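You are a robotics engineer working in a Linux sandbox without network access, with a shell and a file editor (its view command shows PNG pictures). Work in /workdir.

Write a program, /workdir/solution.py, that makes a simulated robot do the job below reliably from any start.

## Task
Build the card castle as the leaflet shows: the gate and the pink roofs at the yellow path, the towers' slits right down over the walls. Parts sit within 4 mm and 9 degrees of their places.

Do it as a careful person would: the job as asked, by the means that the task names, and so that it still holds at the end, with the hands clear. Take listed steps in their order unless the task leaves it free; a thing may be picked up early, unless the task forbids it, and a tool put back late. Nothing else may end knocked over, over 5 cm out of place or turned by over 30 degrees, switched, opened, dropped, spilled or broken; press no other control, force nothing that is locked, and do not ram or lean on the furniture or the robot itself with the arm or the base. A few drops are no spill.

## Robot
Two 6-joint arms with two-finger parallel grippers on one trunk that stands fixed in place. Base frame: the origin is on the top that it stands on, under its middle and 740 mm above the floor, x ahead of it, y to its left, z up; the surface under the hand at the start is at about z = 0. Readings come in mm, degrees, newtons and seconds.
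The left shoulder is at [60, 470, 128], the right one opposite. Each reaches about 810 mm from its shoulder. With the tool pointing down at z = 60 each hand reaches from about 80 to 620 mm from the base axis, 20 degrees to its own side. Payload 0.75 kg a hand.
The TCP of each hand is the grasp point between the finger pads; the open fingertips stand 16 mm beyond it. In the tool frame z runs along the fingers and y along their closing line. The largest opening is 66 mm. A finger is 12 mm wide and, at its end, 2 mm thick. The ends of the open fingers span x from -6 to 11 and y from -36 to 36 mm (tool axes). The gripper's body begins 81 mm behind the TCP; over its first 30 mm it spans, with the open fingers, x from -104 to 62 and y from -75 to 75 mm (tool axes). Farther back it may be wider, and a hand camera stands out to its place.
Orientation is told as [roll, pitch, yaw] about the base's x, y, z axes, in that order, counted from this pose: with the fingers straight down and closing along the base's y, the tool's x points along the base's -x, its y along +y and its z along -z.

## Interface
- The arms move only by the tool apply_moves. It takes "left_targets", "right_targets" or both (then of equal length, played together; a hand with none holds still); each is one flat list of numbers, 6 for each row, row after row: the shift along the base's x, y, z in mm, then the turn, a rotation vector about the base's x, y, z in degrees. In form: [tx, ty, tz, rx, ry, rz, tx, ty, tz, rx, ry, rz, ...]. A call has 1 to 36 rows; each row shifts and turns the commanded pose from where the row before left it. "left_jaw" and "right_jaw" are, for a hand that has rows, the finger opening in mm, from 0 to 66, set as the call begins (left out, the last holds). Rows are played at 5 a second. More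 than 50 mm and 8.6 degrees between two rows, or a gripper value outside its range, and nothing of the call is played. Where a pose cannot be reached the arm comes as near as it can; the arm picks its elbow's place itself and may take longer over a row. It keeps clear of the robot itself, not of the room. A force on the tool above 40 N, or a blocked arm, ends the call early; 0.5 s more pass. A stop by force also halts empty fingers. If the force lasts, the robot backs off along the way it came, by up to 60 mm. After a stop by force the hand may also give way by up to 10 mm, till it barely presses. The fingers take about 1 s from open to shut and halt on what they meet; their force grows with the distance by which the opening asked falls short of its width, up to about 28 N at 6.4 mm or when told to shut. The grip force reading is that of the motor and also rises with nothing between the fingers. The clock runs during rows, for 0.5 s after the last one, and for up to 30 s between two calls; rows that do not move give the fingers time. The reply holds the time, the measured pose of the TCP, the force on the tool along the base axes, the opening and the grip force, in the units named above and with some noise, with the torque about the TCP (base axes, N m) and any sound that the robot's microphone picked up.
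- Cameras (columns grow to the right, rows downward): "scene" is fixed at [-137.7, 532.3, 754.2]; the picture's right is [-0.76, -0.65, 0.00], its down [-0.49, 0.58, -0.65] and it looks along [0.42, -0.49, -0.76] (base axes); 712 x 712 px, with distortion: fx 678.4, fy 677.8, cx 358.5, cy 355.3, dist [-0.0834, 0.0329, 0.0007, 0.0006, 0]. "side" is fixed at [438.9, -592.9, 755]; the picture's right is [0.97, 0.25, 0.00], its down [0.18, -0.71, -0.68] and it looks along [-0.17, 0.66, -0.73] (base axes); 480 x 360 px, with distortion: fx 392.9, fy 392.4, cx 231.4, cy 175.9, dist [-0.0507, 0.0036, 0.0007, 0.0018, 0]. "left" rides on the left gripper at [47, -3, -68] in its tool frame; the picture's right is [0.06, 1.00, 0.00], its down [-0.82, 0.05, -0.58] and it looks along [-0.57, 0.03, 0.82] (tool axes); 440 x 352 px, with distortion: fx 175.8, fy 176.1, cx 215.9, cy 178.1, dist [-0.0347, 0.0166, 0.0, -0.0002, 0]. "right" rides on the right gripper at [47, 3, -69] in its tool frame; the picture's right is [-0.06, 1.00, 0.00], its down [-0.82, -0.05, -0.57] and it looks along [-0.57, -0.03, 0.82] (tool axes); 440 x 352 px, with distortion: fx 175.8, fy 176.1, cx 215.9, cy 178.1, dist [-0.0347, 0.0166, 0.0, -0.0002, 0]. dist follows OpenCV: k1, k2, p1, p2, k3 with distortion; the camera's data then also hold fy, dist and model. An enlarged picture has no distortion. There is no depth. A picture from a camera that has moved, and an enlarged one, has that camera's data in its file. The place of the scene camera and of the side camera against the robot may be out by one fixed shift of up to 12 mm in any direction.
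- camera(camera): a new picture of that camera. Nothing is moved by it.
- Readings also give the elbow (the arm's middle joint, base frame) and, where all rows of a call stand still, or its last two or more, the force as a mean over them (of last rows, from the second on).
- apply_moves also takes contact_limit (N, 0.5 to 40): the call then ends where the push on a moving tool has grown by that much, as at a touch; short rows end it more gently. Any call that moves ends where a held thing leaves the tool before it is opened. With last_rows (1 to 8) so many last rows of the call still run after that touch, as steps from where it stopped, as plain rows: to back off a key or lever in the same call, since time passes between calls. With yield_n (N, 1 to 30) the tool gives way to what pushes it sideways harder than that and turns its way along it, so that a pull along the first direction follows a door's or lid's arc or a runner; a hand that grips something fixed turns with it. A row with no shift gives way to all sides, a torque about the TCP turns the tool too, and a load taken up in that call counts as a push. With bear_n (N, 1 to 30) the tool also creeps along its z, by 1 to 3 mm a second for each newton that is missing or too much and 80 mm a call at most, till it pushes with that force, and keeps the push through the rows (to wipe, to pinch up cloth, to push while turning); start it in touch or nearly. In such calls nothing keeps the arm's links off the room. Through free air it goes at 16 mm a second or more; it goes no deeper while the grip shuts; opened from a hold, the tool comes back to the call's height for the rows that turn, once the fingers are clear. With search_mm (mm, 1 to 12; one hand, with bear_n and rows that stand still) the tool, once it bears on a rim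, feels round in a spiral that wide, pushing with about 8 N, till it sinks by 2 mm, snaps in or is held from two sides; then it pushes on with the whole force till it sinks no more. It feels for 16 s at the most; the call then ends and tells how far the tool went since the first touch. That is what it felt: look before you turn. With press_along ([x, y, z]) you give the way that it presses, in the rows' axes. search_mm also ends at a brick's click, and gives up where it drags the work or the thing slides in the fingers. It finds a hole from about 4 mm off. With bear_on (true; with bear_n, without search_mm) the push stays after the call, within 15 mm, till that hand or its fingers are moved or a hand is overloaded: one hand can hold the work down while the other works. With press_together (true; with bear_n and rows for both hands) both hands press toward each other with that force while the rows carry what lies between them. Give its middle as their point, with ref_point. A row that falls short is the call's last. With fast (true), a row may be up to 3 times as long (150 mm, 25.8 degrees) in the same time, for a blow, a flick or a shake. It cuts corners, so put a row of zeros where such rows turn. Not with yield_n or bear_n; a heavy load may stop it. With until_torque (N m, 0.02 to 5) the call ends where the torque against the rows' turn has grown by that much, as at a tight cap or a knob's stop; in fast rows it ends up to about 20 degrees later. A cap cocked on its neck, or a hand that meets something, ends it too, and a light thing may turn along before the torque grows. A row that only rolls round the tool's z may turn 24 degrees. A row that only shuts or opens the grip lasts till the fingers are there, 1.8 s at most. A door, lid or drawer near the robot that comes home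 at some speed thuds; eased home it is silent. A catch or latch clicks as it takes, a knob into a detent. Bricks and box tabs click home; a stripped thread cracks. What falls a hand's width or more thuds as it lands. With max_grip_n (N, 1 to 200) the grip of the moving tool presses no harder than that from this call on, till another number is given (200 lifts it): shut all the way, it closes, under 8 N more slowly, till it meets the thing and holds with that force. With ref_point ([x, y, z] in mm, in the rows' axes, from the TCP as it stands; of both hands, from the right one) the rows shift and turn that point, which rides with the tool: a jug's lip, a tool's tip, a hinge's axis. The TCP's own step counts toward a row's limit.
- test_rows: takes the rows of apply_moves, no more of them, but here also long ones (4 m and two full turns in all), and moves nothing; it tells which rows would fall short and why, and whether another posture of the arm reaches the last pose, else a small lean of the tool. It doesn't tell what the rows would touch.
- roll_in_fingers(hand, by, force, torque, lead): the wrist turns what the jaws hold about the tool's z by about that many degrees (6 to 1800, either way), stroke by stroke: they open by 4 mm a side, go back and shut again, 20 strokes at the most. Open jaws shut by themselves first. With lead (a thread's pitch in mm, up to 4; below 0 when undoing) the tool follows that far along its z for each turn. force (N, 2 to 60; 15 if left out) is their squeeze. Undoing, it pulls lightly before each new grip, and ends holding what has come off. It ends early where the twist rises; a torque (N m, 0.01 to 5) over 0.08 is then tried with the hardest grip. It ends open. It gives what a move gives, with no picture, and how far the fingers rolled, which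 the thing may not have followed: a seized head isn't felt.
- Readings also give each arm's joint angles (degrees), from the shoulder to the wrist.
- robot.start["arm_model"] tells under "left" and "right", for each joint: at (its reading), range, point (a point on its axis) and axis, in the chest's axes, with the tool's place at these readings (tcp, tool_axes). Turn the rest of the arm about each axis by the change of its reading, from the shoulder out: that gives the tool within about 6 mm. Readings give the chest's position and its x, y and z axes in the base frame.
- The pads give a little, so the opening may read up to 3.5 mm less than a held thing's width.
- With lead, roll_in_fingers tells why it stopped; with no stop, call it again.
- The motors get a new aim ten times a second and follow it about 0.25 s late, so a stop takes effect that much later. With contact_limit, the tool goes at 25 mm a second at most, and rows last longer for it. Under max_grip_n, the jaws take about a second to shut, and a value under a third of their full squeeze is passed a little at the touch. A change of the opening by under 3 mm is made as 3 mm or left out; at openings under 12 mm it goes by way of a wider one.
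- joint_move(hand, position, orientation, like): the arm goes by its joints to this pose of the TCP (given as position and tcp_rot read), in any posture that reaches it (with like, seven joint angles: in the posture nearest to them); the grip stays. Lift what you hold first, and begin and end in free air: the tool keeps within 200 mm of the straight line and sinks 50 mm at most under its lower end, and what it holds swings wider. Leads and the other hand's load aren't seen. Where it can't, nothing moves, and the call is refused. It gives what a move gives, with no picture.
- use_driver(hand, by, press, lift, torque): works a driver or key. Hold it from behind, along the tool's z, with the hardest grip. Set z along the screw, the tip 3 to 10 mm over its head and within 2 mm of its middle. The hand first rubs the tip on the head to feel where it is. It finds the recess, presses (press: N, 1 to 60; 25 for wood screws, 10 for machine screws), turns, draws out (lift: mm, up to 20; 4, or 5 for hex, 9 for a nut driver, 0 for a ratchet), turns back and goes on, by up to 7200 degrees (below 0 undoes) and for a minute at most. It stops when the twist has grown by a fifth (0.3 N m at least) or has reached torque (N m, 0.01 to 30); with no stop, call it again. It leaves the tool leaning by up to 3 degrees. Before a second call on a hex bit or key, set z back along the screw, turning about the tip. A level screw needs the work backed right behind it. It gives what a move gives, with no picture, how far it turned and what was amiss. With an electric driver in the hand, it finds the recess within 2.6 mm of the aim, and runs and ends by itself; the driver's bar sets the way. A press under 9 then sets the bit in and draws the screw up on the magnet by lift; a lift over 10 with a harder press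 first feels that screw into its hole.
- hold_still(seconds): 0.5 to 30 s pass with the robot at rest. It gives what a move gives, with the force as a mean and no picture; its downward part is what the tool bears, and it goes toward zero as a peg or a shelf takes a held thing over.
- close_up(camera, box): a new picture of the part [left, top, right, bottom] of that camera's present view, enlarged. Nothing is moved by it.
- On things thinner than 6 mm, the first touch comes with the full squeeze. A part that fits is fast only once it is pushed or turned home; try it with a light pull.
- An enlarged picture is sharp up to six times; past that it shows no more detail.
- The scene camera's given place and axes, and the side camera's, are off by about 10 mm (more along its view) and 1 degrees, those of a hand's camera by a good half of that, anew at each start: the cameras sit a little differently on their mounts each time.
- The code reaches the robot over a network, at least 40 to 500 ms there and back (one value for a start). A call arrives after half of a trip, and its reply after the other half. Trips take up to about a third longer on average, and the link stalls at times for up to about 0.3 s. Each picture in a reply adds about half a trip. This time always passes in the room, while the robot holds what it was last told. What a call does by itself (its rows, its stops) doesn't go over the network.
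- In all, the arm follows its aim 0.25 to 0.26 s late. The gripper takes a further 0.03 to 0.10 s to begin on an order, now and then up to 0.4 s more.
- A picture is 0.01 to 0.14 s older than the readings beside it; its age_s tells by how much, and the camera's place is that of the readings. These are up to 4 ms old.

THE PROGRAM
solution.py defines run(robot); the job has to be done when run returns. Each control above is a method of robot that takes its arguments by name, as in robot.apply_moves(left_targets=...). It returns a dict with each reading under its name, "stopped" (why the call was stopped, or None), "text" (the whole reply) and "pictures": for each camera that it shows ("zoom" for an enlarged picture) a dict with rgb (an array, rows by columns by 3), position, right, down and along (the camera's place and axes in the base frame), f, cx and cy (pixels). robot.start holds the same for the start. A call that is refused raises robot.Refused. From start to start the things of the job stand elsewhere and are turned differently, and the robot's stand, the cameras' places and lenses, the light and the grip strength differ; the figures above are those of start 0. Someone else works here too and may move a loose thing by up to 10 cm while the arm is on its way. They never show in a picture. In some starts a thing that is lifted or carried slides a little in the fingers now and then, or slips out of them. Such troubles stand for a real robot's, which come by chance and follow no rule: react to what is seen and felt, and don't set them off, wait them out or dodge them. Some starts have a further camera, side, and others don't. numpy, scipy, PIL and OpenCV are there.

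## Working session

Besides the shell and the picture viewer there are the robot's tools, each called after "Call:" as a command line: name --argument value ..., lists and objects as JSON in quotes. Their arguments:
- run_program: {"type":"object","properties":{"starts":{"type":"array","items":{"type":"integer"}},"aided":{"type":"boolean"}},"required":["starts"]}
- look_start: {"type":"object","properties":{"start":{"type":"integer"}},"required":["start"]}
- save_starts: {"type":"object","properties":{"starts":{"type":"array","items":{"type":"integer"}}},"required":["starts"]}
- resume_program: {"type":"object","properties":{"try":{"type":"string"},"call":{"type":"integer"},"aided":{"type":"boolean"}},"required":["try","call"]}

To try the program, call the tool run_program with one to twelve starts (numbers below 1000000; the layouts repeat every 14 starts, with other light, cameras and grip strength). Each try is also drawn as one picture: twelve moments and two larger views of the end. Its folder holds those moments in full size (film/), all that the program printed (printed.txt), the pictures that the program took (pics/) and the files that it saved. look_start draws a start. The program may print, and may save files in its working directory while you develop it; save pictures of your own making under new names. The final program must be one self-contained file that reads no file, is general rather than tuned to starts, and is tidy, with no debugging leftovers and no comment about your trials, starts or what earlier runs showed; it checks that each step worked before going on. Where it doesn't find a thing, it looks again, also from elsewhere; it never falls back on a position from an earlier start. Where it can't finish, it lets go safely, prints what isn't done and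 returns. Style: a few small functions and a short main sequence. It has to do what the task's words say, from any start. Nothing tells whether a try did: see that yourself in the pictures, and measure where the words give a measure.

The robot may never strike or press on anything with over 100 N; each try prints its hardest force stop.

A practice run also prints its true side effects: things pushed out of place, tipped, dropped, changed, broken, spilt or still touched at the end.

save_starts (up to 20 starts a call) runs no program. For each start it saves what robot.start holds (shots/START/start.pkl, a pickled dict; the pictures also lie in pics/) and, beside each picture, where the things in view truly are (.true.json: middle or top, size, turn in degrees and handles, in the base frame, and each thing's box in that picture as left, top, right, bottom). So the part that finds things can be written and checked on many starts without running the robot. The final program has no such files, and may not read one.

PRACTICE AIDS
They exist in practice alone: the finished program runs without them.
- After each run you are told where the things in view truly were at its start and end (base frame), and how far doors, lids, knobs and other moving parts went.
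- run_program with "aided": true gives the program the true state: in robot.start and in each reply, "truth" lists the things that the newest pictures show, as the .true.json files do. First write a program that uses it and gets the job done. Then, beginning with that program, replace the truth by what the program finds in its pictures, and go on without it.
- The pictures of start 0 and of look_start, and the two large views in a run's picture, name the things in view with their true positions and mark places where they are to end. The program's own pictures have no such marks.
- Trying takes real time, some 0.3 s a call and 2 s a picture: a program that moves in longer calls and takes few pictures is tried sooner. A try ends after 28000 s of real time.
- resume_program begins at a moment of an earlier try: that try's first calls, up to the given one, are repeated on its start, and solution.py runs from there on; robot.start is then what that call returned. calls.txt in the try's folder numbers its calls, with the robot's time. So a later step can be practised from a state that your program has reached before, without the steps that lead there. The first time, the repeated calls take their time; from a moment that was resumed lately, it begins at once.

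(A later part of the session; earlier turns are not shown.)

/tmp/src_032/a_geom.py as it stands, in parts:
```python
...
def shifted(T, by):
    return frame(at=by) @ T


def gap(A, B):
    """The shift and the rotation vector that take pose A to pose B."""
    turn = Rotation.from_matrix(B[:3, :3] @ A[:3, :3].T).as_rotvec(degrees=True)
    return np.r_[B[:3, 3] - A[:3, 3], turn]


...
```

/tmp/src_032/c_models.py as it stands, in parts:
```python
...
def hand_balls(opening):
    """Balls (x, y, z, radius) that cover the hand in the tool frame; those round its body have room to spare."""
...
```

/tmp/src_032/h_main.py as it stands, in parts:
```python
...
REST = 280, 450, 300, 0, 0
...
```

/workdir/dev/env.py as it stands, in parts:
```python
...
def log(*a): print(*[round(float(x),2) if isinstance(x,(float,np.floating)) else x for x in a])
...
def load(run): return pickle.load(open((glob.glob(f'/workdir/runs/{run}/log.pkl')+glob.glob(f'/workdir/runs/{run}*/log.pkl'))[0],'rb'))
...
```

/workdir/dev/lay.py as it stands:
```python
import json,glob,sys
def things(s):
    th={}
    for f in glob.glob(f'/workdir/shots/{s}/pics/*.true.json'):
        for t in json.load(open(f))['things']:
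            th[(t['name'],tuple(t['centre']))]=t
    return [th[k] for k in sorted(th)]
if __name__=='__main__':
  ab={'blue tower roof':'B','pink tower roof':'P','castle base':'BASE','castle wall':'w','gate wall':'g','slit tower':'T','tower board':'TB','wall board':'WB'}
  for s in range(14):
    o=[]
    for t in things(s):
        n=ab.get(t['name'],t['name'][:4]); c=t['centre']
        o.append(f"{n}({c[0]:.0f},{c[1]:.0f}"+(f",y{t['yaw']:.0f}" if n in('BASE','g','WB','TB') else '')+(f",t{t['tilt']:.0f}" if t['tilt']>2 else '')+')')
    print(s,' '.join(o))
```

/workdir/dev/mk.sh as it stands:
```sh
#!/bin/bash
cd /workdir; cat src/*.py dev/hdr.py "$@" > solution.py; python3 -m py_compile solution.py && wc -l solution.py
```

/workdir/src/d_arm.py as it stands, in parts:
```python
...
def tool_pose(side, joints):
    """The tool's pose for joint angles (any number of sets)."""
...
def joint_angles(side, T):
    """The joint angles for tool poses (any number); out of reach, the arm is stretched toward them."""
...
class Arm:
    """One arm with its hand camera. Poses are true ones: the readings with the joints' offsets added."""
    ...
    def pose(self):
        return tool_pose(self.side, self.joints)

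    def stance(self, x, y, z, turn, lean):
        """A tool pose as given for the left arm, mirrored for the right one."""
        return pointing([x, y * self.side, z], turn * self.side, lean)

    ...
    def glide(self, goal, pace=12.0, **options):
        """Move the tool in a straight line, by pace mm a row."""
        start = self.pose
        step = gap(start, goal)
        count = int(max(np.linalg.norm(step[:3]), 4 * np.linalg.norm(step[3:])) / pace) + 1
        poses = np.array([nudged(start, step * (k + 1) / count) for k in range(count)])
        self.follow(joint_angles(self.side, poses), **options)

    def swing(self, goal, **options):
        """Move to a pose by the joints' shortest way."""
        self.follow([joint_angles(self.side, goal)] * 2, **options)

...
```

```bash
cd /workdir; cat src/h_main.py dev/hdr.py dev/x6.py dev/x7.py dev/x11.py dev/pr.py dev/env.py dev/lg.sh
```

```text
# ---------------------------------------------------------------- looking over the table, and the job itself

PATIENCE = 7  # how many troubles to bear at one stage of the castle

# Stances (x, y, z, turn, lean) to take pictures from; the low ones are for the empty base only.
REST = 280, 450, 300, 0, 0
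HIGH_TOUR = [(330, 420, 290, -140, -5), (340, 260, 290, -175, -10), (330, 90, 290, -160, 0),
             PARKED, (330, 130, 290, -60, 0), (250, 330, 300, -20, -5), (200, 150, 300, 0, -10),
             (220, 130, 280, 65, -10), (160, 210, 290, 90, -5), (150, 260, 280, -140, -15)]
LOW_TOUR = [(210, 400, 300, -90, 0), (210, 290, 300, -90, 10), (200, 300, 260, -180, 0), (200, 150, 260, -180, 0),
            (170, 0, 190, -180, -25), (190, -20, 180, -90, -25), (210, 170, 290, -90, 10), (140, 20, 180, 0, 30),
            (190, -10, 180, 30, 18)]


def tour(arm, stances, jitter=np.zeros(5)):
    views = []
    for stance in stances:
        with contextlib.suppress(Trouble):
            arm.swing(arm.stance(*stance + jitter))
        views.append(arm.look())
    arm.swing(arm.stance(*REST))
    return views


def get_bearings(table, arms):
    """Calibrate cameras and arms on the base; the pictures taken for that."""
    views = []
    for arm in arms:
        x, y, z = arm.pose[:3, 3]
        arm.glide(shifted(arm.pose, [min(x, 330) - x, 0, max(0, 280 - z) * (abs(y) > 200)]), 40)
        arm.swing(arm.stance(*REST), jaw=66)
    for arm in arms:
        for stance in LOW_TOUR[:4]:
            arm.swing(arm.stance(*stance))
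            if calibrate_camera(arm):
                break
        own = tour(arm, LOW_TOUR) + tour(arm, HIGH_TOUR)
        calibrate_colours(arm, own)
        views += own
    table.base = calibrate_arms(arms, views)
    return views


def look_again(table, arms):
    """New pictures of the whole table, from stances a little off the earlier ones."""
    inspect(table, arms)
    for arm in arms:
        arm.swing(arm.stance(*REST), jaw=66)
    jitter = table.rng.uniform([-10, 0, 0, -15, -6], [10, 25, 15, 15, 6])
    views = [view for arm in arms for view in tour(arm, HIGH_TOUR, jitter)]
    near, scenery = views_of(views, table.base[:3, 3], 8), table.scenery(base=False)
    fit = fit_model(near, BASE, table.base, [6, 6, 2, 0.3, 0.3, 2], scenery, (10, 5, 3))
    log("base again", gap(table.base, fit.pose), fit.share)
    if fit.share < 0.55:
        fits = [fit_model(near, BASE, found.pose, [9, 9, 9, 3, 3, 3]) for found in map(find_base, near) if found]
        if not fits:
            raise Trouble("the base isn't seen")
        fit = max(fits, key=lambda fit: fit.count)
        fit.pose = path_first(fit.pose, views)
    table.move_base(fit.pose)
    return views


def check_loose(table, views):
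    """Forget the loose parts that the pictures don't show where they were; those that need a closer look."""
    doubtful = []
    for part in table.loose():
        fit = fit_model(views_of(views, part.middle), part.kind.solids, part.pose, [4, 4, 4, 3, 3, 3],
                        table.scenery(but=part), (4, 3))
        log("known", part.name, part.middle.round(), gap(part.pose, fit.pose), fit.share)
        if fit.share < 0.45 or np.abs(gap(part.pose, fit.pose)).max() > 10:
            table.parts.remove(part)
        elif fit.share < 0.6 or part.suspect:
            doubtful.append(part)
    return doubtful


def take_stock(table, arms, views):
    """Find out from the pictures where every part is, and which ones sit in their places."""
    log("survey", snapshot(table, views))
    doubtful, phantoms = check_loose(table, views), []
    for enough in (0.58, 0.48):
        if len(table.parts) < len(PLACES):
            votes = Votes(views, table.parts)
            table.leaflet = find_leaflet(views, votes, table.rng) if table.leaflet is None else table.leaflet
            doubtful += find_parts(table, views, votes, enough, phantoms)
        phantoms, doubtful = [part for part in doubtful if not study(table, arms, views, part)], []
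    walls = table.of_kind(WALL)
    if walls and not any(wall.gate for wall in walls):
        darkness = [door_darkness(table, views, wall) for wall in walls]
        log("doors", darkness)
        walls[np.argmax(darkness)].gate = max(darkness) > 0.3
    if table.spots is None:
        table.spots = resting_spots(table, arms, Votes(views, table.parts).flat_spots())
    for name, places in table.work_left():
        for part, place in itertools.product(table.loose(), places):
            if part.name == name and table.is_seated(part, place):
                part.place = place
    log("stock", [(p.name, p.middle.round(), round(p.tilt), p.place) for p in table.parts], len(table.spots))


def run(robot):
    table, arms = Table(), [Arm(robot, name) for name in ("left", "right")]
    troubles = []  # for each, how many parts had been built in
    while troubles.count(len(table.built())) < PATIENCE:
        try:
            take_stock(table, arms, get_bearings(table, arms) if table.base is None else look_again(table, arms))
            if len(table.parts) < len(PLACES) and troubles.count(len(table.built())) < 3:
                raise Trouble("not all parts are seen")
            while table.work_left():
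                make_move(table, arms)
            if not inspect(table, arms):
                raise Trouble("not all that is built sits in its place")
            print("The castle is built.")
            return
        except (Trouble, robot.Refused) as trouble:
            print(f"Looking again: {trouble}.")
            log("!! TROUBLE", trouble, len(REC))
            troubles.append(len(table.built()))
            table.mishaps += [arm.pose for arm in arms]
            for arm in arms:
                with contextlib.suppress(Trouble, robot.Refused):
                    free_hand(table, arms, arm)
    print("Not done:", ", ".join(f"{len(places)} x {name}" for name, places in table.work_left()) or "the last check")


import pickle, time as _time
np.set_printoptions(suppress=True, precision=2, linewidth=200)
_LOG = open("log.txt", "w")
_T0 = _time.time()
REC, START = [], []


def log(*a):
    print("%5.0f" % (_time.time() - _T0), *[str(round(float(x), 2) if isinstance(x, (float, np.floating)) else x).replace("np.float64", "").replace("array", "") for x in a], file=_LOG, flush=True)


class Spy:
    def __init__(s, robot):
        s.robot, s.start, s.Refused, s.truth = robot, robot.start, robot.Refused, robot.start.get("truth")
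        START.append(dict(robot.start)); SPY.append(s)

    def __getattr__(s, name):
        def call(**kw):
            r = getattr(s.robot, name)(**kw)
            s.truth = r.get("truth") or s.truth
            REC.append((name, kw, r))
            return r
        return call


def dump(**kw):
    pickle.dump(dict(rec=REC, start=START[0], **kw), open("log.pkl", "wb"))


SHOTS, SPY = [], []


def shot(view, solids, pose, others=()):
    names = {id(k.solids): n for n, k in dict(WALL=WALL, TOWER=TOWER, BLUE=BLUE, PINK=PINK).items()}
    names[id(BASE)] = "BASE"; names[id(RACK)] = "RACK"
    SHOTS.append(dict(pic=view.picture, pose=view.pose, hand=view.hand[0][1], opening=view.arm.opening, cast=view.arm.cast.copy(), items=[(names[id(solids)], pose)],
                      others=[(names[id(s)], T) for s, T in others if id(s) in names], truth=SPY[0].truth))
    return "#%d" % (len(SHOTS) - 1)


SURVEYS = []


def snapshot(table, views):
    SURVEYS.append(dict(base=table.base, leaflet=table.leaflet, spots=table.spots, call=len(REC), parts=[(p.kind.name, p.pose, p.gate, p.place, p.suspect) for p in table.parts],
                        clear={v.arm.side: v.arm.clear for v in views}, calib={v.arm.side: (v.arm.offsets, v.arm.mount, v.arm.cast) for v in views},
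                        views=[dict(pic=v.picture, pose=v.pose, hand=v.hand[0][1], opening=66, cast=v.arm.cast.copy(), side=v.arm.side) for v in views],
                        truth=[t for _, _, r in REC[-45:] for t in r.get("truth") or []]))
    return len(SURVEYS) - 1


def truth_of(part):
    T = [t for t in SPY[0].truth or [] if part.name.split()[0] in t["name"] and ("roof" in t["name"]) == ("roof" in part.name) and "board" not in t["name"]]
    if T:
        t = min(T, key=lambda t: np.linalg.norm(t["centre"] - part.middle))
        return t["centre"], t["yaw"], t["tilt"]


PATIENCE = 3
_run, TABLES = run, []
_ti = Table.__init__
def _init(s): _ti(s); TABLES.append(s)
Table.__init__ = _init


def run(robot):
    try:
        _run(Spy(robot))
    except BaseException:
        import traceback; log(traceback.format_exc()); print(traceback.format_exc())
    dump(shots=SHOTS, surveys=SURVEYS)


def drop_on_way(table, arm, goal, rng, share):
    balls = np.r_[hand_balls(arm.opening), np.insert(apply(arm.held, arm.part.kind.coarse), 3, 3.0, axis=1)]
    route = [arm.joints, *plan_route(arm, goal, table.obstacles(arm.part), balls)]
    dense = np.concatenate([np.linspace(a, b, int(np.abs(a - b).max() / 4) + 2)[1:] for a, b in zip(route, route[1:])])
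    way = np.r_[0, np.cumsum(np.linalg.norm(np.diff(tool_pose(arm.side, dense)[:, :3, 3], axis=0), axis=1))]
    k = min(np.searchsorted(way, share * way[-1]), len(dense) - 1)
    arm.follow(dense[:k + 1])
    part = arm.part
    where = apply(arm.pose @ arm.held, part.kind.top / 2 * Z)
    log("DROP", part.name, where, share)
    arm.follow([*dense[k:k + 3], dense[min(k + 2, len(dense) - 1)]], jaw=min(66, arm.opening + 14))
    arm.set_jaw(min(66, arm.opening + 14), rows=2)
    arm.part = None
    return where


def _drops(robot):
    table, arms = Table(), [Arm(robot, name) for name in ("left", "right")]
    take_stock(table, arms, get_bearings(table, arms))
    rng = np.random.default_rng(int(abs(table.base[0, 3]) * 1000))
    for _ in range(rng.choice([0, 1, 1, 2, 2])):
        make_move(table, arms)
    todo = [p for p in table.loose() if p.kind is WALL]
    for kind, n in ((TOWER, 1), (BLUE, 1), (PINK, 1)):
        todo += [p for p in table.of_kind(kind) if p.tilt < 30][:n]
    places = []
    for n, part in enumerate(todo):
        try:
            free = [p for p in STEPS["wall" if part.kind is WALL else part.name] if p not in [q.place for q in table.parts]]
            move = plan_move(table, arms, part, table.seats(part.kind, rng.choice(free)))
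            if move is None:
                continue
            park(table, arms, but=move.arm)
            pick(table, move)
            share = [rng.uniform(0.85, 1), rng.uniform(0.25, 0.6), rng.uniform(0, 0.2), rng.uniform(0.3, 0.8)][n] if part.kind is WALL else rng.uniform(0.1, 0.8)
            where = drop_on_way(table, move.arm, shifted(move.goal, (part.kind.entry + 15) * Z) @ move.grasp, rng, share)
            places.append((part.name, where))
            table.parts.remove(part)
            free_hand(table, arms, move.arm)
        except (Trouble, robot.Refused) as trouble:
            log("!! TROUBLE", trouble)
            for arm in arms:
                with contextlib.suppress(Trouble, robot.Refused):
                    free_hand(table, arms, arm)
    log("survey", snapshot(table, look_again(table, arms)))
    SURVEYS[-1]["drops"] = places
    for name, where in places:
        if name in ("wall", "gate"):
            T = [t for t in SURVEYS[-1]["truth"] if t["name"].endswith("wall") or "gate" in t["name"]]
            t = min(T, key=lambda t: np.linalg.norm((t["centre"] - where)[:2]))
            try:
                log("close", t["centre"], *[shot(view, WALL.solids, frame(at=t["centre"]), table.scenery()) for view in walk_round(table, arms, np.array(t["centre"]))])
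            except Trouble as trouble:
                log("!! TROUBLE", trouble)


_run = _drops


def _probe(robot):
    arms = [Arm(robot, name) for name in ("left", "right")]
    for arm in arms:
        x, y, z = arm.pose[:3, 3]
        arm.glide(shifted(arm.pose, [min(x, 330) - x, 0, max(0, 280 - z) * (abs(y) > 200)]), 40)
        arm.swing(arm.stance(*REST), jaw=66)
    arm = arms[1]; arm.swing(arm.stance(*PARKED)); out = []
    for jaw in (66, 40):
        arm.set_jaw(jaw, rows=8)
        for turn, lean in itertools.product(range(0, 360, 10), range(-80, 81, 5)):
            goal = pointing([2, -330, 19], turn, lean) @ frame(at=[-3.5, 0, -12])
            q = joint_angles(-1, goal)
            if -60 < q[0] < 78 and q[2] < 172 and 10 < q[4] < 125 and abs(q[3]) < 170 and abs(q[5]) < 175:
                out.append((goal, q, arm.reaches(goal), REC[-1][2]["text"], jaw, turn, lean))
    arm.set_jaw(66, rows=8)
    rng = np.random.default_rng(1); more = []
    while len(more) < 900:
        r, a = rng.uniform(90, 190), np.radians(rng.uniform(0, 130))
        goal = pointing([60 + r * np.cos(a), -470 + r * np.sin(a), rng.uniform(15, 110)], rng.uniform(0, 360), rng.uniform(-70, 70))
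        q = joint_angles(-1, goal)
        if -50 < q[0] < 74 and q[2] < 172 and 10 < q[4] < 124 and abs(q[3]) < 150 and abs(q[5]) < 173:
            way = tool_pose(-1, np.linspace(joint_angles(-1, arm.told), q, 8))
            text = robot.test_rows(right_targets=np.ravel([gap(a, b) for a, b in zip(way, way[1:])]).tolist())["text"]
            more.append((goal, q, " 7 (" not in text, text))
    pickle.dump(out, open("probe.pkl", "wb")); pickle.dump(more, open("more.pkl", "wb"))


_run = _probe
exec(open('/workdir/dev/env.py').read())
import re,collections
O=pickle.load(open(sys.argv[1],'rb'))
why=lambda t:(re.findall(r'\(row \d+: ([^;]*);',t)+['ok'])[0]
print(collections.Counter((o[2],why(o[3])) for o in O))
Q=np.array([o[1] for o in O]); ok=np.array([o[2] for o in O]); W=np.array([why(o[3]) for o in O])
tb=Table(); ob=tb.obstacles(); room=clearance(ob,np.array([o[0] for o in O]),hand_balls(66)[:-54])
for lo in range(40,100,5):
    print(lo,*['%2d/%2d'%(ok[m].sum(),m.sum()) for e in range(110,175,5) for m in [(Q[:,0]>=lo)&(Q[:,0]<lo+5)&(Q[:,2]>=e)&(Q[:,2]<e+5)&(room>1)]])
print('room',[(r,ok[m].sum(),m.sum()) for r in range(-40,40,8) for m in [(room>=r)&(room<r+8)&(Q[:,0]<74)&(Q[:,2]<160)]])
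for o,r in zip(O,room):
    if not o[2] and o[1][0]<76 and o[1][2]<160 and r>1: print(o[0][:3,3].round(),o[1].round(),round(r),why(o[3]),re.findall(r'short by [\d.]+',o[3]))
import sys,glob,pickle,time
sys.path.insert(0,'/workdir/dev')
for f in sorted(glob.glob('/workdir/src/*.py')): exec(compile(open(f).read(),f,'exec'))
import plot as PL
np.set_printoptions(suppress=True,precision=2,linewidth=190)
def log(*a): print(*[round(float(x),2) if isinstance(x,(float,np.floating)) else x for x in a])
def note(*a,**k): pass
def load(run): return pickle.load(open((glob.glob(f'/workdir/runs/{run}/log.pkl')+glob.glob(f'/workdir/runs/{run}*/log.pkl'))[0],'rb'))
class Replay:
    class Refused(Exception): pass
    def __init__(s,d,start): s.rec,s.k,s.start=d['rec'],0,start
    def __getattr__(s,name):
        def call(**kw):
            n,_,r=s.rec[s.k]; s.k+=1; assert n==name,(n,name,s.k); return r
        return call
def draw(view,rgb,items,scale=2,others=(),col=(255,0,0),im=None):
    if im is None: im=cv2.resize(rgb,None,fx=scale,fy=scale,interpolation=cv2.INTER_CUBIC)
    for solids,pose in items:
        P,out,i,o=outline(view,solids,pose,others)
        if len(P):
            for u in (view.project(apply(pose,P))+.5)*scale-.5: cv2.circle(im,(int(round(u[0]*16)),int(round(u[1]*16))),12,col,-1,cv2.LINE_AA,4)
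    return im
def sview(s,arm=None):
    v=View(s['pic'],s['pose'],s['cast']); v.hand=[(finger_model(s['opening'],.8),s['hand'])]; v.close=False; v.arm=arm; return v
class FArm: pass
def restore(d,k):
    s=d['surveys'][k]; A={}
    for side,c in s['clear'].items():
        A[side]=FArm(); A[side].clear=c; A[side].side=side; A[side].offsets,A[side].mount,A[side].cast=s['calib'][side]; A[side].opening=66
    tb=Table(); tb.base,tb.leaflet,tb.spots=s['base'],s['leaflet'],s['spots']
    for n,p,g,pl,su in s['parts']:
        q=Part({k.name:k for k in KINDS}[n],p); q.gate,q.place,q.suspect=g,pl,su; tb.parts.append(q)
    return tb,[sview(v,A[v['side']]) for v in s['views']],A,s['truth']
def read_pose(r,h): return frame(Rotation.from_euler('xyz',r[h+'_tcp_rot'],degrees=True).as_matrix()@TOOL_DOWN,r[h+'_position'])
#!/bin/bash
# short view of a run's log
for r in "$@"; do for d in /workdir/runs/$r*; do echo "### $d"; grep -E "== move|!!|study|doors|Error|File |costs|base again|calibration|fingers|${PAT:-zzzz}" $d/log.txt | cut -c1-${W:-150}; tail -1 $d/log.txt | cut -c1-100; done; done
```

```bash
cd /workdir; cat > /tmp/q1.py <<'E'
exec(open('/workdir/dev/env.py').read())
import re,collections
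O=pickle.load(open('runs/035_start11/probe.pkl','rb')); M=pickle.load(open('runs/035_start11/more.pkl','rb'))
print(len(O),len(M))
print(O[0][3][:900]); print([o[3] for o in O if o[2]][0][:600]); print([o[3] for o in M if not o[2]][0][:900])
for jaw in (66,40):
    print('jaw',jaw)
    leans=range(-80,81,5)
    print('    ',''.join('%4d'%l for l in leans))
    for t in range(0,360,10):
        row={o[6]:o for o in O if o[4]==jaw and o[5]==t}
        if row: print('%4d'%t,''.join('    ' if l not in row else ('%4d'%row[l][1][0] if row[l][2] else '   x') for l in leans))
E
OMP_NUM_THREADS=1 python3 /tmp/q1.py; python3 dev/lay.py | sed -n 1,200p | grep -A14 -E "^11|start 11" | head -30
```

```text
364 900
right hand would fall short: row 12, 13, 14, 15 (row 12: the arm would meet the robot's body; short by 21.0 mm and 0.0 degrees; no clear posture reaches the last pose from here)
every row is in reach
right hand would fall short: row 7 (row 7: the arm would meet the robot's body; short by 41.0 mm and 7.0 degrees; no clear posture reaches the last pose from here)
jaw 66
      -80 -75 -70 -65 -60 -55 -50 -45 -40 -35 -30 -25 -20 -15 -10  -5   0   5  10  15  20  25  30  35  40  45  50  55  60  65  70  75  80
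   0                                                                                        x   x   x   x   x   x   x   x   x   x   x   x
  10                                                                                        x   x   x   x   x   x   x   x   x   x   x   x
  20                                                                                            x   x   x   x   x   x   x   x   x   x   x
  30                                                                                                x   x   x   x   x   x   x   x   x   x
  40                                                                                                        x   x  73  72  71  70  69  69
  50                                                                                                                    x   x  76  76  75
 130    x                                                                                                                                
 140    x   x                                   x                                                                                        
 150    x   x   x       x   x   x   x   x   x   x                                                                                        
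 160    x               x   x   x   x   x   x   x                                                                                        
 170                x   x   x   x   x   x   x   x   x                                                                                    
 180            x   x   x   x   x   x   x   x   x                                                                                        
 190        x   x   x   x   x   x   x   x   x   x                                                                                        
 200    x   x   x   x   x   x   x   x   x   x   x                                                                                        
 210    x   x   x   x   x   x   x   x   x   x                                                                                            
 220   69  70  70  71   x   x   x   x                                                                                                    
 230   75  76  76   x                                                                                                                    
 310                                                                                                                                    x
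 320                                                                                            x                               x   x   x
 330                                                                                        x   x   x   x   x   x   x   x   x   x   x   x
 340                                                                                        x   x   x   x   x   x   x   x   x   x   x   x
 350                                                                                        x   x   x   x   x   x   x   x   x   x   x   x
jaw 40
      -80 -75 -70 -65 -60 -55 -50 -45 -40 -35 -30 -25 -20 -15 -10  -5   0   5  10  15  20  25  30  35  40  45  50  55  60  65  70  75  80
   0                                                                                        x   x   x   x   x   x   x   x   x   x   x   x
  10                                                                                        x   x   x   x   x   x   x   x   x   x   x   x
  20                                                                                            x   x   x   x   x   x   x   x   x   x   x
  30                                                                                                x   x  71  69  67  66  65  64  63  63
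  40                                                                                                       76  74  73  72  71  70  69  69
  50                                                                                                                    x   x  76  76  75
 130    x                                                                                                                                
 140    x   x                                   x                                                                                        
 150    x   x   x       x   x   x   x   x   x   x                                                                                        
 160    x               x   x   x   x   x   x   x                                                                                        
 170                x   x   x   x   x   x   x   x   x                                                                                    
 180            x   x   x   x   x   x   x   x   x                                                                                        
 190        x   x   x   x   x   x   x   x   x   x                                                                                        
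 200    x   x   x   x   x   x   x   x   x   x   x                                                                                        
 210   63  63  64  65  66  68  69   x   x   x                                                                                            
 220   69  70  70  71  72  73  75   x                                                                                                    
 230   75  76  76   x                                                                                                                    
 310                                                                                                                                    x
 320                                                                                            x                               x   x   x
 330                                                                                        x   x   x   x   x   x   x   x   x   x   x   x
 340                                                                                        x   x   x   x   x   x   x   x   x   x   x   x
 350                                                                                        x   x   x   x   x   x   x   x   x   x   x   x
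11 B(2,-330) B(105,-212) BASE(173,-42,y85) w(-7,201) w(83,202) w(128,202) coin(330,-695) g(38,201,y-90) P(7,-256) P(104,-298) T(168,-290) T(190,285) T(204,160) T(212,-204) TB(104,-255,y-91) WB(108,202,y-90)
12 B(4,-257) B(125,-167) BASE(160,20,y-90) cast(432,4) w(6,235) w(95,243) w(140,247) coin(330,-645) g(51,239,y-85) P(44,-112,t17) P(125,-253) T(198,-82,t75) T(227,173) T(228,409,t90) T(251,-370,t90) TB(125,-210,y-90)
13 B(3,-309) B(134,-193) BASE(184,-36,y-91) cast(509,-66) w(11,210) w(101,206) w(146,204) coin(330,-695) g(56,208,y-92) P(22,-195) P(134,-275) T(212,-214) T(219,276) T(255,-325) T(360,99,t90) TB(135,-256,y-88)
```

Call:
look_start --start 11

```text
time: 0.0
left_position: [395.1, 469.9, 203.1]
left_tcp_rot: [0.1, 0.8, 0.0]
left_force: [0.1, 0.2, 0.4]
left_moment: [0.01, 0.0, 0.01]
left_gripper_width: 66.0
left_grip_force: 0.1
left_joint angles: [0.1, -3.8, 0.0, 99.3, -0.1, 85.4, 0.1]
left_elbow: [98.9, 470.0, 431.1]
right_position: [339.3, -453.8, 322.0]
right_tcp_rot: [-0.2, 0.8, 0.1]
right_force: [0.7, 0.5, 0.8]
right_moment: [-0.03, 0.03, -0.01]
right_gripper_width: 66.0
right_grip_force: 0.1
right_joint angles: [3.4, -12.1, 0.0, 85.1, -0.1, 107.8, 3.2]
right_elbow: [56.0, -470.0, 434.1]
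chest position: [-0.1, -0.0, 128.0]
chest axes: [[1.0, 0.0004, 0.0], [-0.0004, 1.0, 0.0], [0.0, 0.0, 1.0]]
pictures: runs/036_start11/pics/000_scene.png, runs/036_start11/pics/000_right.png, runs/036_start11/pics/000_left.png, runs/036_start11/pics/000_side.png
```

View /workdir/runs/036_start11/pics/000_scene.png

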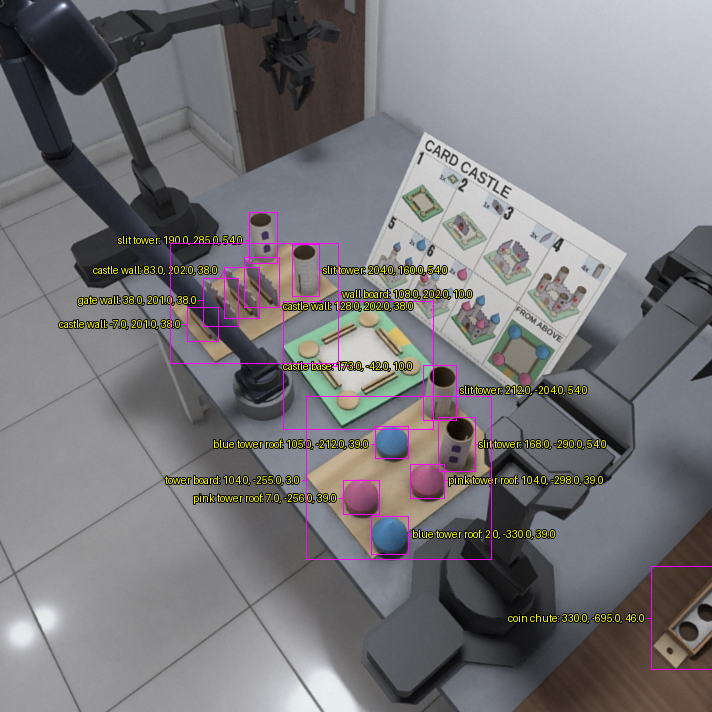

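View /workdir/runs/036_start11/pics/000_side.png

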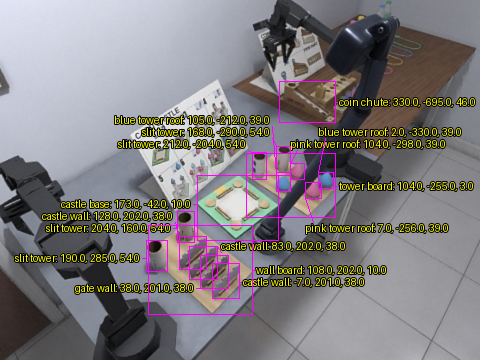

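```bash
cd /workdir; cat > /tmp/q2.py <<'E'
exec(open('/workdir/dev/env.py').read())
import re,collections
O=pickle.load(open('runs/035_start11/probe.pkl','rb')); M=pickle.load(open('runs/035_start11/more.pkl','rb'))
why=lambda t:(re.findall(r'\(row \d+: ([^;]*);',t)+['ok'])[0]
print(collections.Counter((o[2],why(o[3])) for o in M))
T=np.array([o[0] for o in M]); Q=np.array([o[1] for o in M]); ok=np.array([o[2] for o in M])
B=hand_balls(66); C=B[:,:3]@np.swapaxes(T[:,:3,:3],1,2)+T[:,None,:3,3]
rad=np.hypot(C[...,0]-60,C[...,1]+470)-B[:,3]; z=C[...,2]
fing=np.arange(len(B))>=len(B)-54
print('elbow',[(e,ok[m].sum(),m.sum()) for e in range(110,175,5) for m in [(Q[:,2]>=e)&(Q[:,2]<e+5)]])
m0=Q[:,2]<160
for name,sel in (('fing',fing),('body',~fing)):
  print(name)
  for zl in range(0,300,20):
    r=np.where((z>=zl)&(z<zl+20)&sel,rad,999)[ok].min(1); print(' z',zl,np.sort(r)[:8].round())
print('per ball')
for k in range(len(B)):
    i=np.argsort(np.where(ok,rad[:,k],999))[:3]
    if not fing[k] or k%6==0: print(B[k],rad[i,k].round(),z[i,k].round())
rm=rad.min(1)
print([(r,ok[m].sum(),m.sum()) for r in range(50,140,5) for m in [(rm>=r)&(rm<r+5)&m0]])
rm=rad[:,fing].min(1)
print([(r,ok[m].sum(),m.sum()) for r in range(50,140,5) for m in [(rm>=r)&(rm<r+5)&m0]])
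E
OMP_NUM_THREADS=1 python3 /tmp/q2.py; python3 - <<'E'
import pickle
s=pickle.load(open('/workdir/runs/034_start11/log.pkl','rb'))['start']
for j in s['arm_model']['right']['joints'] if isinstance(s['arm_model']['right'],dict) and 'joints' in s['arm_model']['right'] else [s['arm_model']['right']]: print(j)
E
```

```text
Counter({(False, "the arm would meet the robot's body"): 554, (True, 'ok'): 346})
elbow [(110, np.int64(0), np.int64(0)), (115, np.int64(1), np.int64(1)), (120, np.int64(14), np.int64(14)), (125, np.int64(27), np.int64(28)), (130, np.int64(42), np.int64(54)), (135, np.int64(60), np.int64(88)), (140, np.int64(52), np.int64(97)), (145, np.int64(69), np.int64(139)), (150, np.int64(49), np.int64(168)), (155, np.int64(17), np.int64(129)), (160, np.int64(12), np.int64(111)), (165, np.int64(3), np.int64(49)), (170, np.int64(0), np.int64(22))]
fing
 z 0 [106. 113. 115. 115. 120. 122. 122. 127.]
 z 20 [106. 111. 114. 116. 116. 116. 117. 118.]
 z 40 [107. 115. 115. 115. 115. 116. 117. 119.]
 z 60 [107. 108. 110. 111. 112. 112. 113. 113.]
 z 80 [73. 75. 78. 79. 82. 84. 88. 88.]
 z 100 [71. 72. 73. 74. 75. 75. 79. 80.]
 z 120 [62. 67. 68. 68. 70. 70. 71. 72.]
 z 140 [57. 58. 59. 62. 64. 65. 69. 70.]
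 z 160 [53. 54. 56. 63. 64. 70. 71. 74.]
 z 180 [ 90. 122. 999. 999. 999. 999. 999. 999.]
 z 200 [999. 999. 999. 999. 999. 999. 999. 999.]
 z 220 [999. 999. 999. 999. 999. 999. 999. 999.]
 z 240 [999. 999. 999. 999. 999. 999. 999. 999.]
 z 260 [999. 999. 999. 999. 999. 999. 999. 999.]
 z 280 [999. 999. 999. 999. 999. 999. 999. 999.]
body
 z 0 [180. 240. 241. 242. 244. 248. 260. 266.]
 z 20 [182. 183. 206. 208. 218. 222. 239. 241.]
 z 40 [129. 198. 198. 201. 203. 205. 207. 222.]
 z 60 [109. 121. 145. 155. 161. 173. 176. 177.]
 z 80 [ 82.  90. 105. 106. 126. 128. 131. 135.]
 z 100 [52. 60. 67. 72. 82. 83. 92. 93.]
 z 120 [42. 42. 52. 52. 56. 58. 61. 66.]
 z 140 [32. 33. 37. 40. 43. 47. 55. 55.]
 z 160 [16. 23. 28. 37. 39. 43. 48. 48.]
 z 180 [ 3. 15. 33. 38. 38. 39. 40. 40.]
 z 200 [ 2. 10. 32. 34. 35. 37. 39. 43.]
 z 220 [19. 19. 20. 23. 29. 40. 40. 46.]
 z 240 [-2. 21. 26. 26. 28. 30. 35. 49.]
 z 260 [-7. 23. 37. 39. 39. 41. 48. 60.]
 z 280 [ 9. 59. 71. 77. 87. 89. 90. 93.]
per ball
[ -6. -60. -94.  23.] [40. 48. 48.] [196. 165. 173.]
[ -6. -45. -94.  23.] [51. 53. 56.] [196. 165. 173.]
[ -6. -30. -94.  23.] [59. 60. 63.] [199. 165. 196.]
[ -6. -15. -94.  23.] [61. 68. 70.] [199. 200. 165.]
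[ -6.   0. -94.  23.] [59. 65. 81.] [200. 199. 165.]
[ -6.  15. -94.  23.] [53. 71. 82.] [200. 199. 183.]
[ -6.  30. -94.  23.] [48. 74. 80.] [200. 198. 199.]
[ -6.  45. -94.  23.] [47. 60. 70.] [200. 198. 196.]
[ -6.  60. -94.  23.] [48. 49. 59.] [198. 200. 196.]
[ 14. -60. -94.  23.] [46. 47. 47.] [193. 185. 153.]
[ 14. -45. -94.  23.] [41. 55. 60.] [193. 153. 185.]
[ 14. -30. -94.  23.] [40. 65. 70.] [193. 153. 172.]
[ 14. -15. -94.  23.] [42. 66. 74.] [193. 172. 139.]
[ 14.   0. -94.  23.] [48. 65. 74.] [193. 172. 166.]
[ 14.  15. -94.  23.] [56. 66. 71.] [193. 172. 204.]
[ 14.  30. -94.  23.] [66. 68. 70.] [193. 204. 172.]
[ 14.  45. -94.  23.] [66. 67. 71.] [127. 204. 193.]
[ 14.  60. -94.  23.] [58. 60. 62.] [127. 193. 155.]
[ 35.   0. -86.  14.] [42. 62. 71.] [179. 153. 147.]
[ 53.   0. -82.  21.] [23. 42. 52.] [169. 139. 109.]
[ -55.    0. -122.   24.] [23. 35. 46.] [218. 205. 192.]
[  -5.    0. -125.   38.] [40. 40. 47.] [228. 231. 208.]
[   0.    0. -160.   38.] [23. 26. 29.] [233. 260. 227.]
[   0.    0. -200.   44.] [-7. -2.  9.] [266. 258. 298.]
[ -85.   -8. -114.   28.] [ 3. 16. 19.] [194. 178. 240.]
[ -85.   -8. -124.   28.] [ 2. 15. 21.] [204. 188. 238.]
[ -85.    8. -114.   28.] [10. 15. 26.] [205. 194. 240.]
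[ -85.    8. -124.   28.] [10. 15. 28.] [215. 204. 250.]
[  3.5  -34.03  15.     0.94] [73. 80. 91.] [97. 89. 94.]
[  3.5  -35.15  11.     1.7 ] [73. 79. 91.] [99. 93. 92.]
[  3.5  -36.55   6.     2.65] [74. 78. 88.] [101.  97.  97.]
[  3.5  -38.51  -1.     3.98] [76. 77. 85.] [103. 104. 104.]
[  3.5  -41.03 -10.     5.69] [76. 79. 81.] [112. 107. 113.]
[  3.5  -44.39 -22.     7.97] [75. 76. 80.] [123. 125. 124.]
[  3.5  -47.   -36.    10.63] [71. 75. 75.] [139. 135. 136.]
[  3.5 -47.  -52.   12. ] [69. 74. 76.] [155. 148. 157.]
[  3.5 -47.  -69.   12. ] [68. 70. 77.] [172. 173. 161.]
[(50, np.int64(1), np.int64(31)), (55, np.int64(5), np.int64(36)), (60, np.int64(9), np.int64(45)), (65, np.int64(10), np.int64(35)), (70, np.int64(17), np.int64(43)), (75, np.int64(10), np.int64(32)), (80, np.int64(14), np.int64(34)), (85, np.int64(17), np.int64(45)), (90, np.int64(23), np.int64(45)), (95, np.int64(12), np.int64(31)), (100, np.int64(15), np.int64(24)), (105, np.int64(21), np.int64(32)), (110, np.int64(14), np.int64(19)), (115, np.int64(15), np.int64(15)), (120, np.int64(26), np.int64(26)), (125, np.int64(18), np.int64(18)), (130, np.int64(20), np.int64(20)), (135, np.int64(19), np.int64(19))]
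[(50, np.int64(2), np.int64(22)), (55, np.int64(1), np.int64(26)), (60, np.int64(2), np.int64(27)), (65, np.int64(3), np.int64(31)), (70, np.int64(3), np.int64(38)), (75, np.int64(4), np.int64(37)), (80, np.int64(4), np.int64(24)), (85, np.int64(14), np.int64(50)), (90, np.int64(13), np.int64(42)), (95, np.int64(9), np.int64(39)), (100, np.int64(14), np.int64(39)), (105, np.int64(23), np.int64(47)), (110, np.int64(24), np.int64(36)), (115, np.int64(29), np.int64(30)), (120, np.int64(44), np.int64(45)), (125, np.int64(29), np.int64(29)), (130, np.int64(28), np.int64(28)), (135, np.int64(27), np.int64(27))]
{'at': [3.36, -12.08, 0.0, 85.08, -0.13, 107.82, 3.24], 'range': [[-175.0, 175.0], [-104.0, 70.0], [0.0, 0.0], [2.0, 178.0], [-175.0, 175.0], [-105.0, 126.0], [-175.0, 175.0]], 'point': [[60.0, -470.0, -48.0], [60.0, -470.0, 0.0], [60.0, -470.0, 0.0], [55.5, -470.3, 305.9], [246.4, -459.1, 364.3], [341.9, -453.5, 393.6], [340.4, -453.8, 288.8]], 'axis': [[0.0, 0.0, 1.0], [-0.0586, 0.9983, 0.0], [0.0, 0.0, 0.0], [-0.0586, 0.9983, 0.0], [0.9547, 0.056, 0.2923], [-0.058, 0.9983, -0.0021], [-0.0141, -0.003, -0.9999]], 'slides': [False, False, False, False, False, False, False], 'tcp': [339.1, -454.0, 193.8], 'tool_axes': [[-0.9999, -0.0007, 0.0133], [-0.0007, 1.0, -0.0029], [-0.0133, -0.003, -0.9999]]}
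```

```bash
cd /workdir; cat > /tmp/q3.py <<'E'
exec(open('/workdir/dev/env.py').read())
import re,collections
O=pickle.load(open('runs/035_start11/probe.pkl','rb')); M=pickle.load(open('runs/035_start11/more.pkl','rb'))
P=pickle.load(open(glob.glob('runs/033_start11/probe.pkl')[0],'rb'))
hi=[o for o in P if o[1][0]>78 and o[1][2]<150]
print(len(P),len(hi)); print(collections.Counter(re.sub(r'[\d.]+','N',o[3])[-150:] for o in hi).most_common(5))
for o in hi[:6]: print(o[0][:3,3].round(),o[1].round(),o[3])
for o in O:
    if o[5] in(210,220,230,30,40) and abs(o[6])<66 and not o[2]: print(o[4:],o[1].round(),o[3][28:150])
E
OMP_NUM_THREADS=1 python3 /tmp/q3.py | cut -c1-260
```

```text
900 273
[('hort by N mm and N degrees; no clear posture reaches the last pose from here; it does with the tool turned by [-N, N, -N] degrees about the base axes)', 77), ('short by N mm and N degrees; no clear posture reaches the last pose from here; it does with the t
[  78. -299.   30.] [ 91.  -0. 138.  -6.  70. 171.] right hand would fall short: row 9, 10, 11, 12 (row 9: the arm would meet the robot's body; short by 5.0 mm and 4.0 degrees; no clear posture reaches the last pose from here; it does with the tool turned by [
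[  59. -252.   42.] [ 92.  19. 116.  -1.  92.  -1.] right hand would fall short: row 9, 10, 11, 12 (row 9: the arm would meet the robot's body; short by 7.0 mm and 3.0 degrees; no clear posture reaches the last pose from here; it does with the tool turned by [
[  66. -262.   24.] [ 96.  17. 122.  -9.  83. 172.] right hand would fall short: row 9, 10, 11, 12 (row 9: the arm would meet the robot's body; short by 21.0 mm and 17.0 degrees; no clear posture reaches the last pose from here)
[  62. -343.   50.] [ 82.   5. 137.   4.  85.   4.] right hand would fall short: row 11, 12 (row 11: the arm would meet the robot's body; short by 23.0 mm and 9.0 degrees; no clear posture reaches the last pose from here; it does with the tool turned by [12.0,
[  50. -254.   48.] [ 88. -18. 147.   7.  47. -48.] right hand would fall short: row 10, 11, 12 (row 10: the arm would meet the robot's body; short by 23.0 mm and 2.0 degrees; no clear posture reaches the last pose from here; it does with the tool turned by [1
[  79. -290.   56.] [  84.  -24.  148.   -0.   55. -164.] right hand would fall short: row 10, 11, 12 (row 10: the arm would meet the robot's body; short by 5.0 mm and 3.0 degrees; no clear posture reaches the last pose from here; it does with the tool turned 
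(66, 30, 35) [ 76.  -5. 149.  27.  65.  28.]  row 12, 13, 14, 15 (row 12: the arm would meet the robot's body; short by 19.0 mm and 0.0 degrees; no clear posture reach
(66, 30, 40) [ 73.  -1. 148.  29.  68.  24.]  row 12, 13, 14, 15 (row 12: the arm would meet the robot's body; short by 17.0 mm and 0.0 degrees; no clear posture reach
(66, 30, 45) [ 71.   3. 146.  30.  70.  21.]  row 12, 13, 14, 15 (row 12: the arm would meet the robot's body; short by 17.0 mm and 0.0 degrees; no clear posture reach
(66, 30, 50) [ 69.   7. 145.  30.  73.  18.]  row 12, 13, 14, 15 (row 12: the arm would meet the robot's body; short by 19.0 mm and 0.0 degrees; no clear posture reach
(66, 30, 55) [ 68.  12. 143.  31.  76.  15.]  row 12, 13, 14, 15 (row 12: the arm would meet the robot's body; short by 19.0 mm and 0.0 degrees; no clear posture reach
(66, 30, 60) [ 66.  16. 142.  31.  79.  13.]  row 12, 13, 14, 15 (row 12: the arm would meet the robot's body; short by 19.0 mm and 0.0 degrees; no clear posture reach
(66, 30, 65) [ 65.  20. 140.  32.  81.  11.]  row 12, 13, 14, 15 (row 12: the arm would meet the robot's body; short by 18.0 mm and 0.0 degrees; no clear posture reach
(66, 40, 45) [ 76.   5. 143.  26.  73.  19.]  row 12, 13, 14, 15 (row 12: the arm would meet the robot's body; short by 6.0 mm and 0.0 degrees; no clear posture reache
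(66, 40, 50) [ 75.   9. 141.  27.  75.  17.]  row 13, 14, 15 (row 13: the arm would meet the robot's body; short by 12.0 mm and 0.0 degrees; another posture of the arm
(66, 210, -65) [  66.   19.  141.   32.   82. -168.]  row 12, 13, 14, 15 (row 12: the arm would meet the robot's body; short by 11.0 mm and 0.0 degrees; no clear posture reach
(66, 210, -60) [  67.   14.  142.   32.   79. -166.]  row 12, 13, 14, 15 (row 12: the arm would meet the robot's body; short by 14.0 mm and 0.0 degrees; no clear posture reach
(66, 210, -55) [  68.   10.  144.   31.   77. -164.]  row 12, 13, 14, 15 (row 12: the arm would meet the robot's body; short by 15.0 mm and 0.0 degrees; no clear posture reach
(66, 210, -50) [  70.    6.  145.   31.   74. -161.]  row 12, 13, 14, 15 (row 12: the arm would meet the robot's body; short by 18.0 mm and 0.0 degrees; no clear posture reach
(66, 210, -45) [  72.    1.  147.   30.   71. -158.]  row 12, 13, 14, 15 (row 12: the arm would meet the robot's body; short by 18.0 mm and 0.0 degrees; no clear posture reach
(66, 210, -40) [  74.   -3.  148.   29.   68. -155.]  row 12, 13, 14, 15 (row 12: the arm would meet the robot's body; short by 18.0 mm and 0.0 degrees; no clear posture reach
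(66, 210, -35) [  77.   -7.  150.   28.   65. -151.]  row 11, 12, 13, 14, 15 (row 11: the arm would meet the robot's body; short by 3.0 mm and 1.0 degrees; no clear posture re
(66, 220, -60) [  72.   16.  138.   28.   82. -167.]  row 13, 15 (row 13: the arm would meet the robot's body; short by 4.0 mm and 0.0 degrees; another posture of the arm reac
(66, 220, -55) [  74.   12.  140.   28.   79. -165.]  row 13, 14, 15 (row 13: the arm would meet the robot's body; short by 19.0 mm and 0.0 degrees; no clear posture reaches t
(66, 220, -50) [  75.    8.  142.   27.   76. -163.]  row 12, 13, 14, 15 (row 12: the arm would meet the robot's body; short by 5.0 mm and 0.0 degrees; no clear posture reache
(66, 220, -45) [  77.    4.  144.   26.   73. -160.]  row 12, 13, 14, 15 (row 12: the arm would meet the robot's body; short by 12.0 mm and 0.0 degrees; no clear posture reach
(66, 230, -65) [  77.   22.  133.   25.   87. -169.]  row 11, 12, 13, 14, 15 (row 11: the arm would meet the robot's body; short by 3.0 mm and 1.0 degrees; no clear posture re
(40, 30, 35) [ 76.  -5. 149.  27.  65.  28.]  row 14, 15 (row 14: the arm would meet the robot's body; short by 21.0 mm and 0.0 degrees; no clear posture reaches the l
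(40, 30, 40) [ 73.  -1. 148.  29.  68.  24.]  row 14, 15 (row 14: the arm would meet the robot's body; short by 16.0 mm and 0.0 degrees; no clear posture reaches the l
(40, 210, -45) [  72.    1.  147.   30.   71. -158.]  row 14, 15 (row 14: the arm would meet the robot's body; short by 15.0 mm and 0.0 degrees; no clear posture reaches the l
(40, 210, -40) [  74.   -3.  148.   29.   68. -155.]  row 14, 15 (row 14: the arm would meet the robot's body; short by 18.0 mm and 0.0 degrees; no clear posture reaches the l
(40, 210, -35) [  77.   -7.  150.   28.   65. -151.]  row 11, 14, 15 (row 11: the arm would meet the robot's body; short by 3.0 mm and 1.0 degrees; no clear posture reaches th
(40, 220, -45) [  77.    4.  144.   26.   73. -160.]  row 12, 13 (row 12: the arm would meet the robot's body; short by 12.0 mm and 0.0 degrees; another posture of the arm rea
(40, 230, -65) [  77.   22.  133.   25.   87. -169.]  row 11, 12, 13, 14, 15 (row 11: the arm would meet the robot's body; short by 3.0 mm and 1.0 degrees; no clear posture re
```

```bash
cd /workdir; cat > dev/x12.py <<'E'


def _probe(robot):
    arms = [Arm(robot, name) for name in ("left", "right")]
    for arm in arms:
        x, y, z = arm.pose[:3, 3]
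        arm.glide(shifted(arm.pose, [min(x, 330) - x, 0, max(0, 280 - z) * (abs(y) > 200)]), 40)
        arm.swing(arm.stance(*REST), jaw=66)
    arm = arms[1]
    for base in ([0, -20, 100, 0, 100, 0], [0, 0, 125, 0, 55, 0], [0, 10, 115, 0, 70, 0], [0, -40, 140, 0, 80, 0], [0, -60, 100, 0, 100, 0]):
        for w in list(range(60, 171, 8)) + list(range(-60, -171, -12)):
            q = np.array(base, float); q[0] = w
            q0 = np.array(base, float)
            way = tool_pose(-1, np.r_[np.linspace(joint_angles(-1, arm.told), q0, 4), np.linspace(q0, q, 20)[1:]])
            text = robot.test_rows(right_targets=np.ravel([gap(a, b) for a, b in zip(way, way[1:])]).tolist())["text"]
            print(base, w, tool_pose(-1, q)[:3, 3].round(), text[28:260])


_run = _probe
E
dev/mk.sh dev/x6.py dev/x12.py
```

```text
1930 solution.py
```

Call:
run_program --starts '[11]' --aided true

```text
start 11: the program ran to its end; ended at 12 s after 126 calls; force stops 0; side effects: none; picture: runs/037_start11/film.png
truly, at the start (base frame, mm): castle base middle [173.0, -42.0, 10.0], turned 85.0 degrees; gate wall middle [38.0, 201.0, 38.0], turned -90.0 degrees; slit tower middle [190.0, 285.0, 54.0], turned 29.0 degrees; pink tower roof middle [7.0, -256.0, 39.0], turned -172.0 degrees; castle wall middle [83.0, 202.0, 38.0], turned -90.0 degrees; slit tower middle [204.0, 160.0, 54.0], turned 110.0 degrees; pink tower roof middle [104.0, -298.0, 39.0], turned 89.0 degrees; castle wall middle [128.0, 202.0, 38.0], turned -90.0 degrees; slit tower middle [212.0, -204.0, 54.0], turned -147.0 degrees; blue tower roof middle [2.0, -330.0, 39.0], turned 5.0 degrees; castle wall middle [-7.0, 201.0, 38.0], turned -90.0 degrees; slit tower middle [168.0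, -290.0, 54.0], turned -5.0 degrees; blue tower roof middle [105.0, -212.0, 39.0], turned 89.0 degrees; coin chute middle [330.0, -695.0, 46.0], turned -180.0 degrees; tower board middle [104.0, -255.0, 3.0], turned -91.0 degrees; wall board middle [108.0, 202.0, 10.0], turned -90.0 degrees
truly, at the end (base frame, mm): castle base middle [173.0, -42.0, 10.0], turned 85.0 degrees; gate wall middle [38.0, 201.0, 38.0], turned -90.0 degrees; slit tower middle [190.0, 285.0, 54.0], turned 29.0 degrees; pink tower roof middle [7.0, -256.0, 39.0], turned -172.0 degrees; castle wall middle [83.0, 202.0, 38.0], turned -90.0 degrees; slit tower middle [204.0, 160.0, 54.0], turned 110.0 degrees; pink tower roof middle [104.0, -298.0, 39.0], turned 89.0 degrees; castle wall middle [128.0, 202.0, 38.0], turned -90.0 degrees; slit tower middle [212.0, -204.0, 54.0], turned -147.0 degrees; blue tower roof middle [2.0, -330.0, 39.0], turned 5.0 degrees; castle wall middle [-7.0, 201.0, 38.0], turned -90.0 degrees; slit tower middle [168.0, -290.0, 54.0], turned -5.0 degrees; blue tower roof middle [105.0, -212.0, 39.0], turned 89.0 degrees; coin chute middle [330.0, -695.0, 46.0], turned -180.0 degrees; tower board middle [104.0, -255.0, 3.0], turned -91.0 degrees; wall board middle [108.0, 202.0, 10.0], turned -90.0 degrees
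aches the last pose from here)
[0, -60, 100, 0, 100, 0] -60 [ 106. -549.  406.] 
[0, -60, 100, 0, 100, 0] -72 [  88. -557.  406.]  row 21, 22 (row 21: the arm would meet the robot's body; short by 4.0 mm and 2.0 degrees; no clear posture reaches the last pose from here; it does with the tool turned by [13.0, -4.0, 7.0] degrees about the base axes)
[0, -60, 100, 0, 100, 0] -84 [  70. -561.  406.]  row 19, 20, 21, 22 (row 19: the arm would meet the robot's body; short by 9.0 mm and 6.0 degrees; no clear posture reaches the last pose from here; it does with the tool turned by [11.0, -7.0, 7.0] degrees about the base axes)
[0, -60, 100, 0, 100, 0] -96 [  50. -561.  406.]  row 17, 18, 19, 20, 21, 22 (row 17: the arm would meet the robot's body; short by 7.0 mm and 4.0 degrees; no clear posture reaches the last pose from here; it does with the tool turned by [10.0, -9.0, 7.0] degrees about the base ax
[0, -60, 100, 0, 100, 0] -108 [  32. -557.  406.]  row 15, 16, 17, 18, 19, 20, 21, 22 (row 15: the arm would meet the robot's body; short by 3.0 mm and 2.0 degrees; no clear posture reaches the last pose from here; it does with the tool turned by [8.0, -11.0, 7.0] degrees about the
[0, -60, 100, 0, 100, 0] -120 [  14. -549.  406.]  row 14, 15, 16, 17, 18, 19, 20, 21, 22 (row 14: the arm would meet the robot's body; short by 6.0 mm and 4.0 degrees; no clear posture reaches the last pose from here; it does with the tool turned by [5.0, -12.0, 7.0] degrees about
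[0, -60, 100, 0, 100, 0] -132 [  -1. -538.  406.]  row 13, 14, 15, 16, 17, 18, 19, 20, 21, 22 (row 13: the arm would meet the robot's body; short by 7.0 mm and 4.0 degrees; no clear posture reaches the last pose from here; it does with the tool turned by [2.0, -13.0, 7.0] degrees a
[0, -60, 100, 0, 100, 0] -144 [ -14. -524.  406.]  row 12, 13, 14, 15, 16, 17, 18, 19, 20, 21, 22 (row 12: the arm would meet the robot's body; short by 6.0 mm and 4.0 degrees; no clear posture reaches the last pose from here; it does with the tool turned by [0.0, -13.0, 7.0] degre
[0, -60, 100, 0, 100, 0] -156 [ -23. -507.  406.]  row 12, 13, 14, 15, 16, 17, 18, 19, 20, 21, 22 (row 12: the arm would meet the robot's body; short by 15.0 mm and 9.0 degrees; no clear posture reaches the last pose from here)
[0, -60, 100, 0, 100, 0] -168 [ -29. -489.  406.]  row 11, 12, 13, 14, 15, 16, 17, 18, 19, 20, 21, 22 (row 11: the arm would meet the robot's body; short by 9.0 mm and 6.0 degrees; no clear posture reaches the last pose from here)
```

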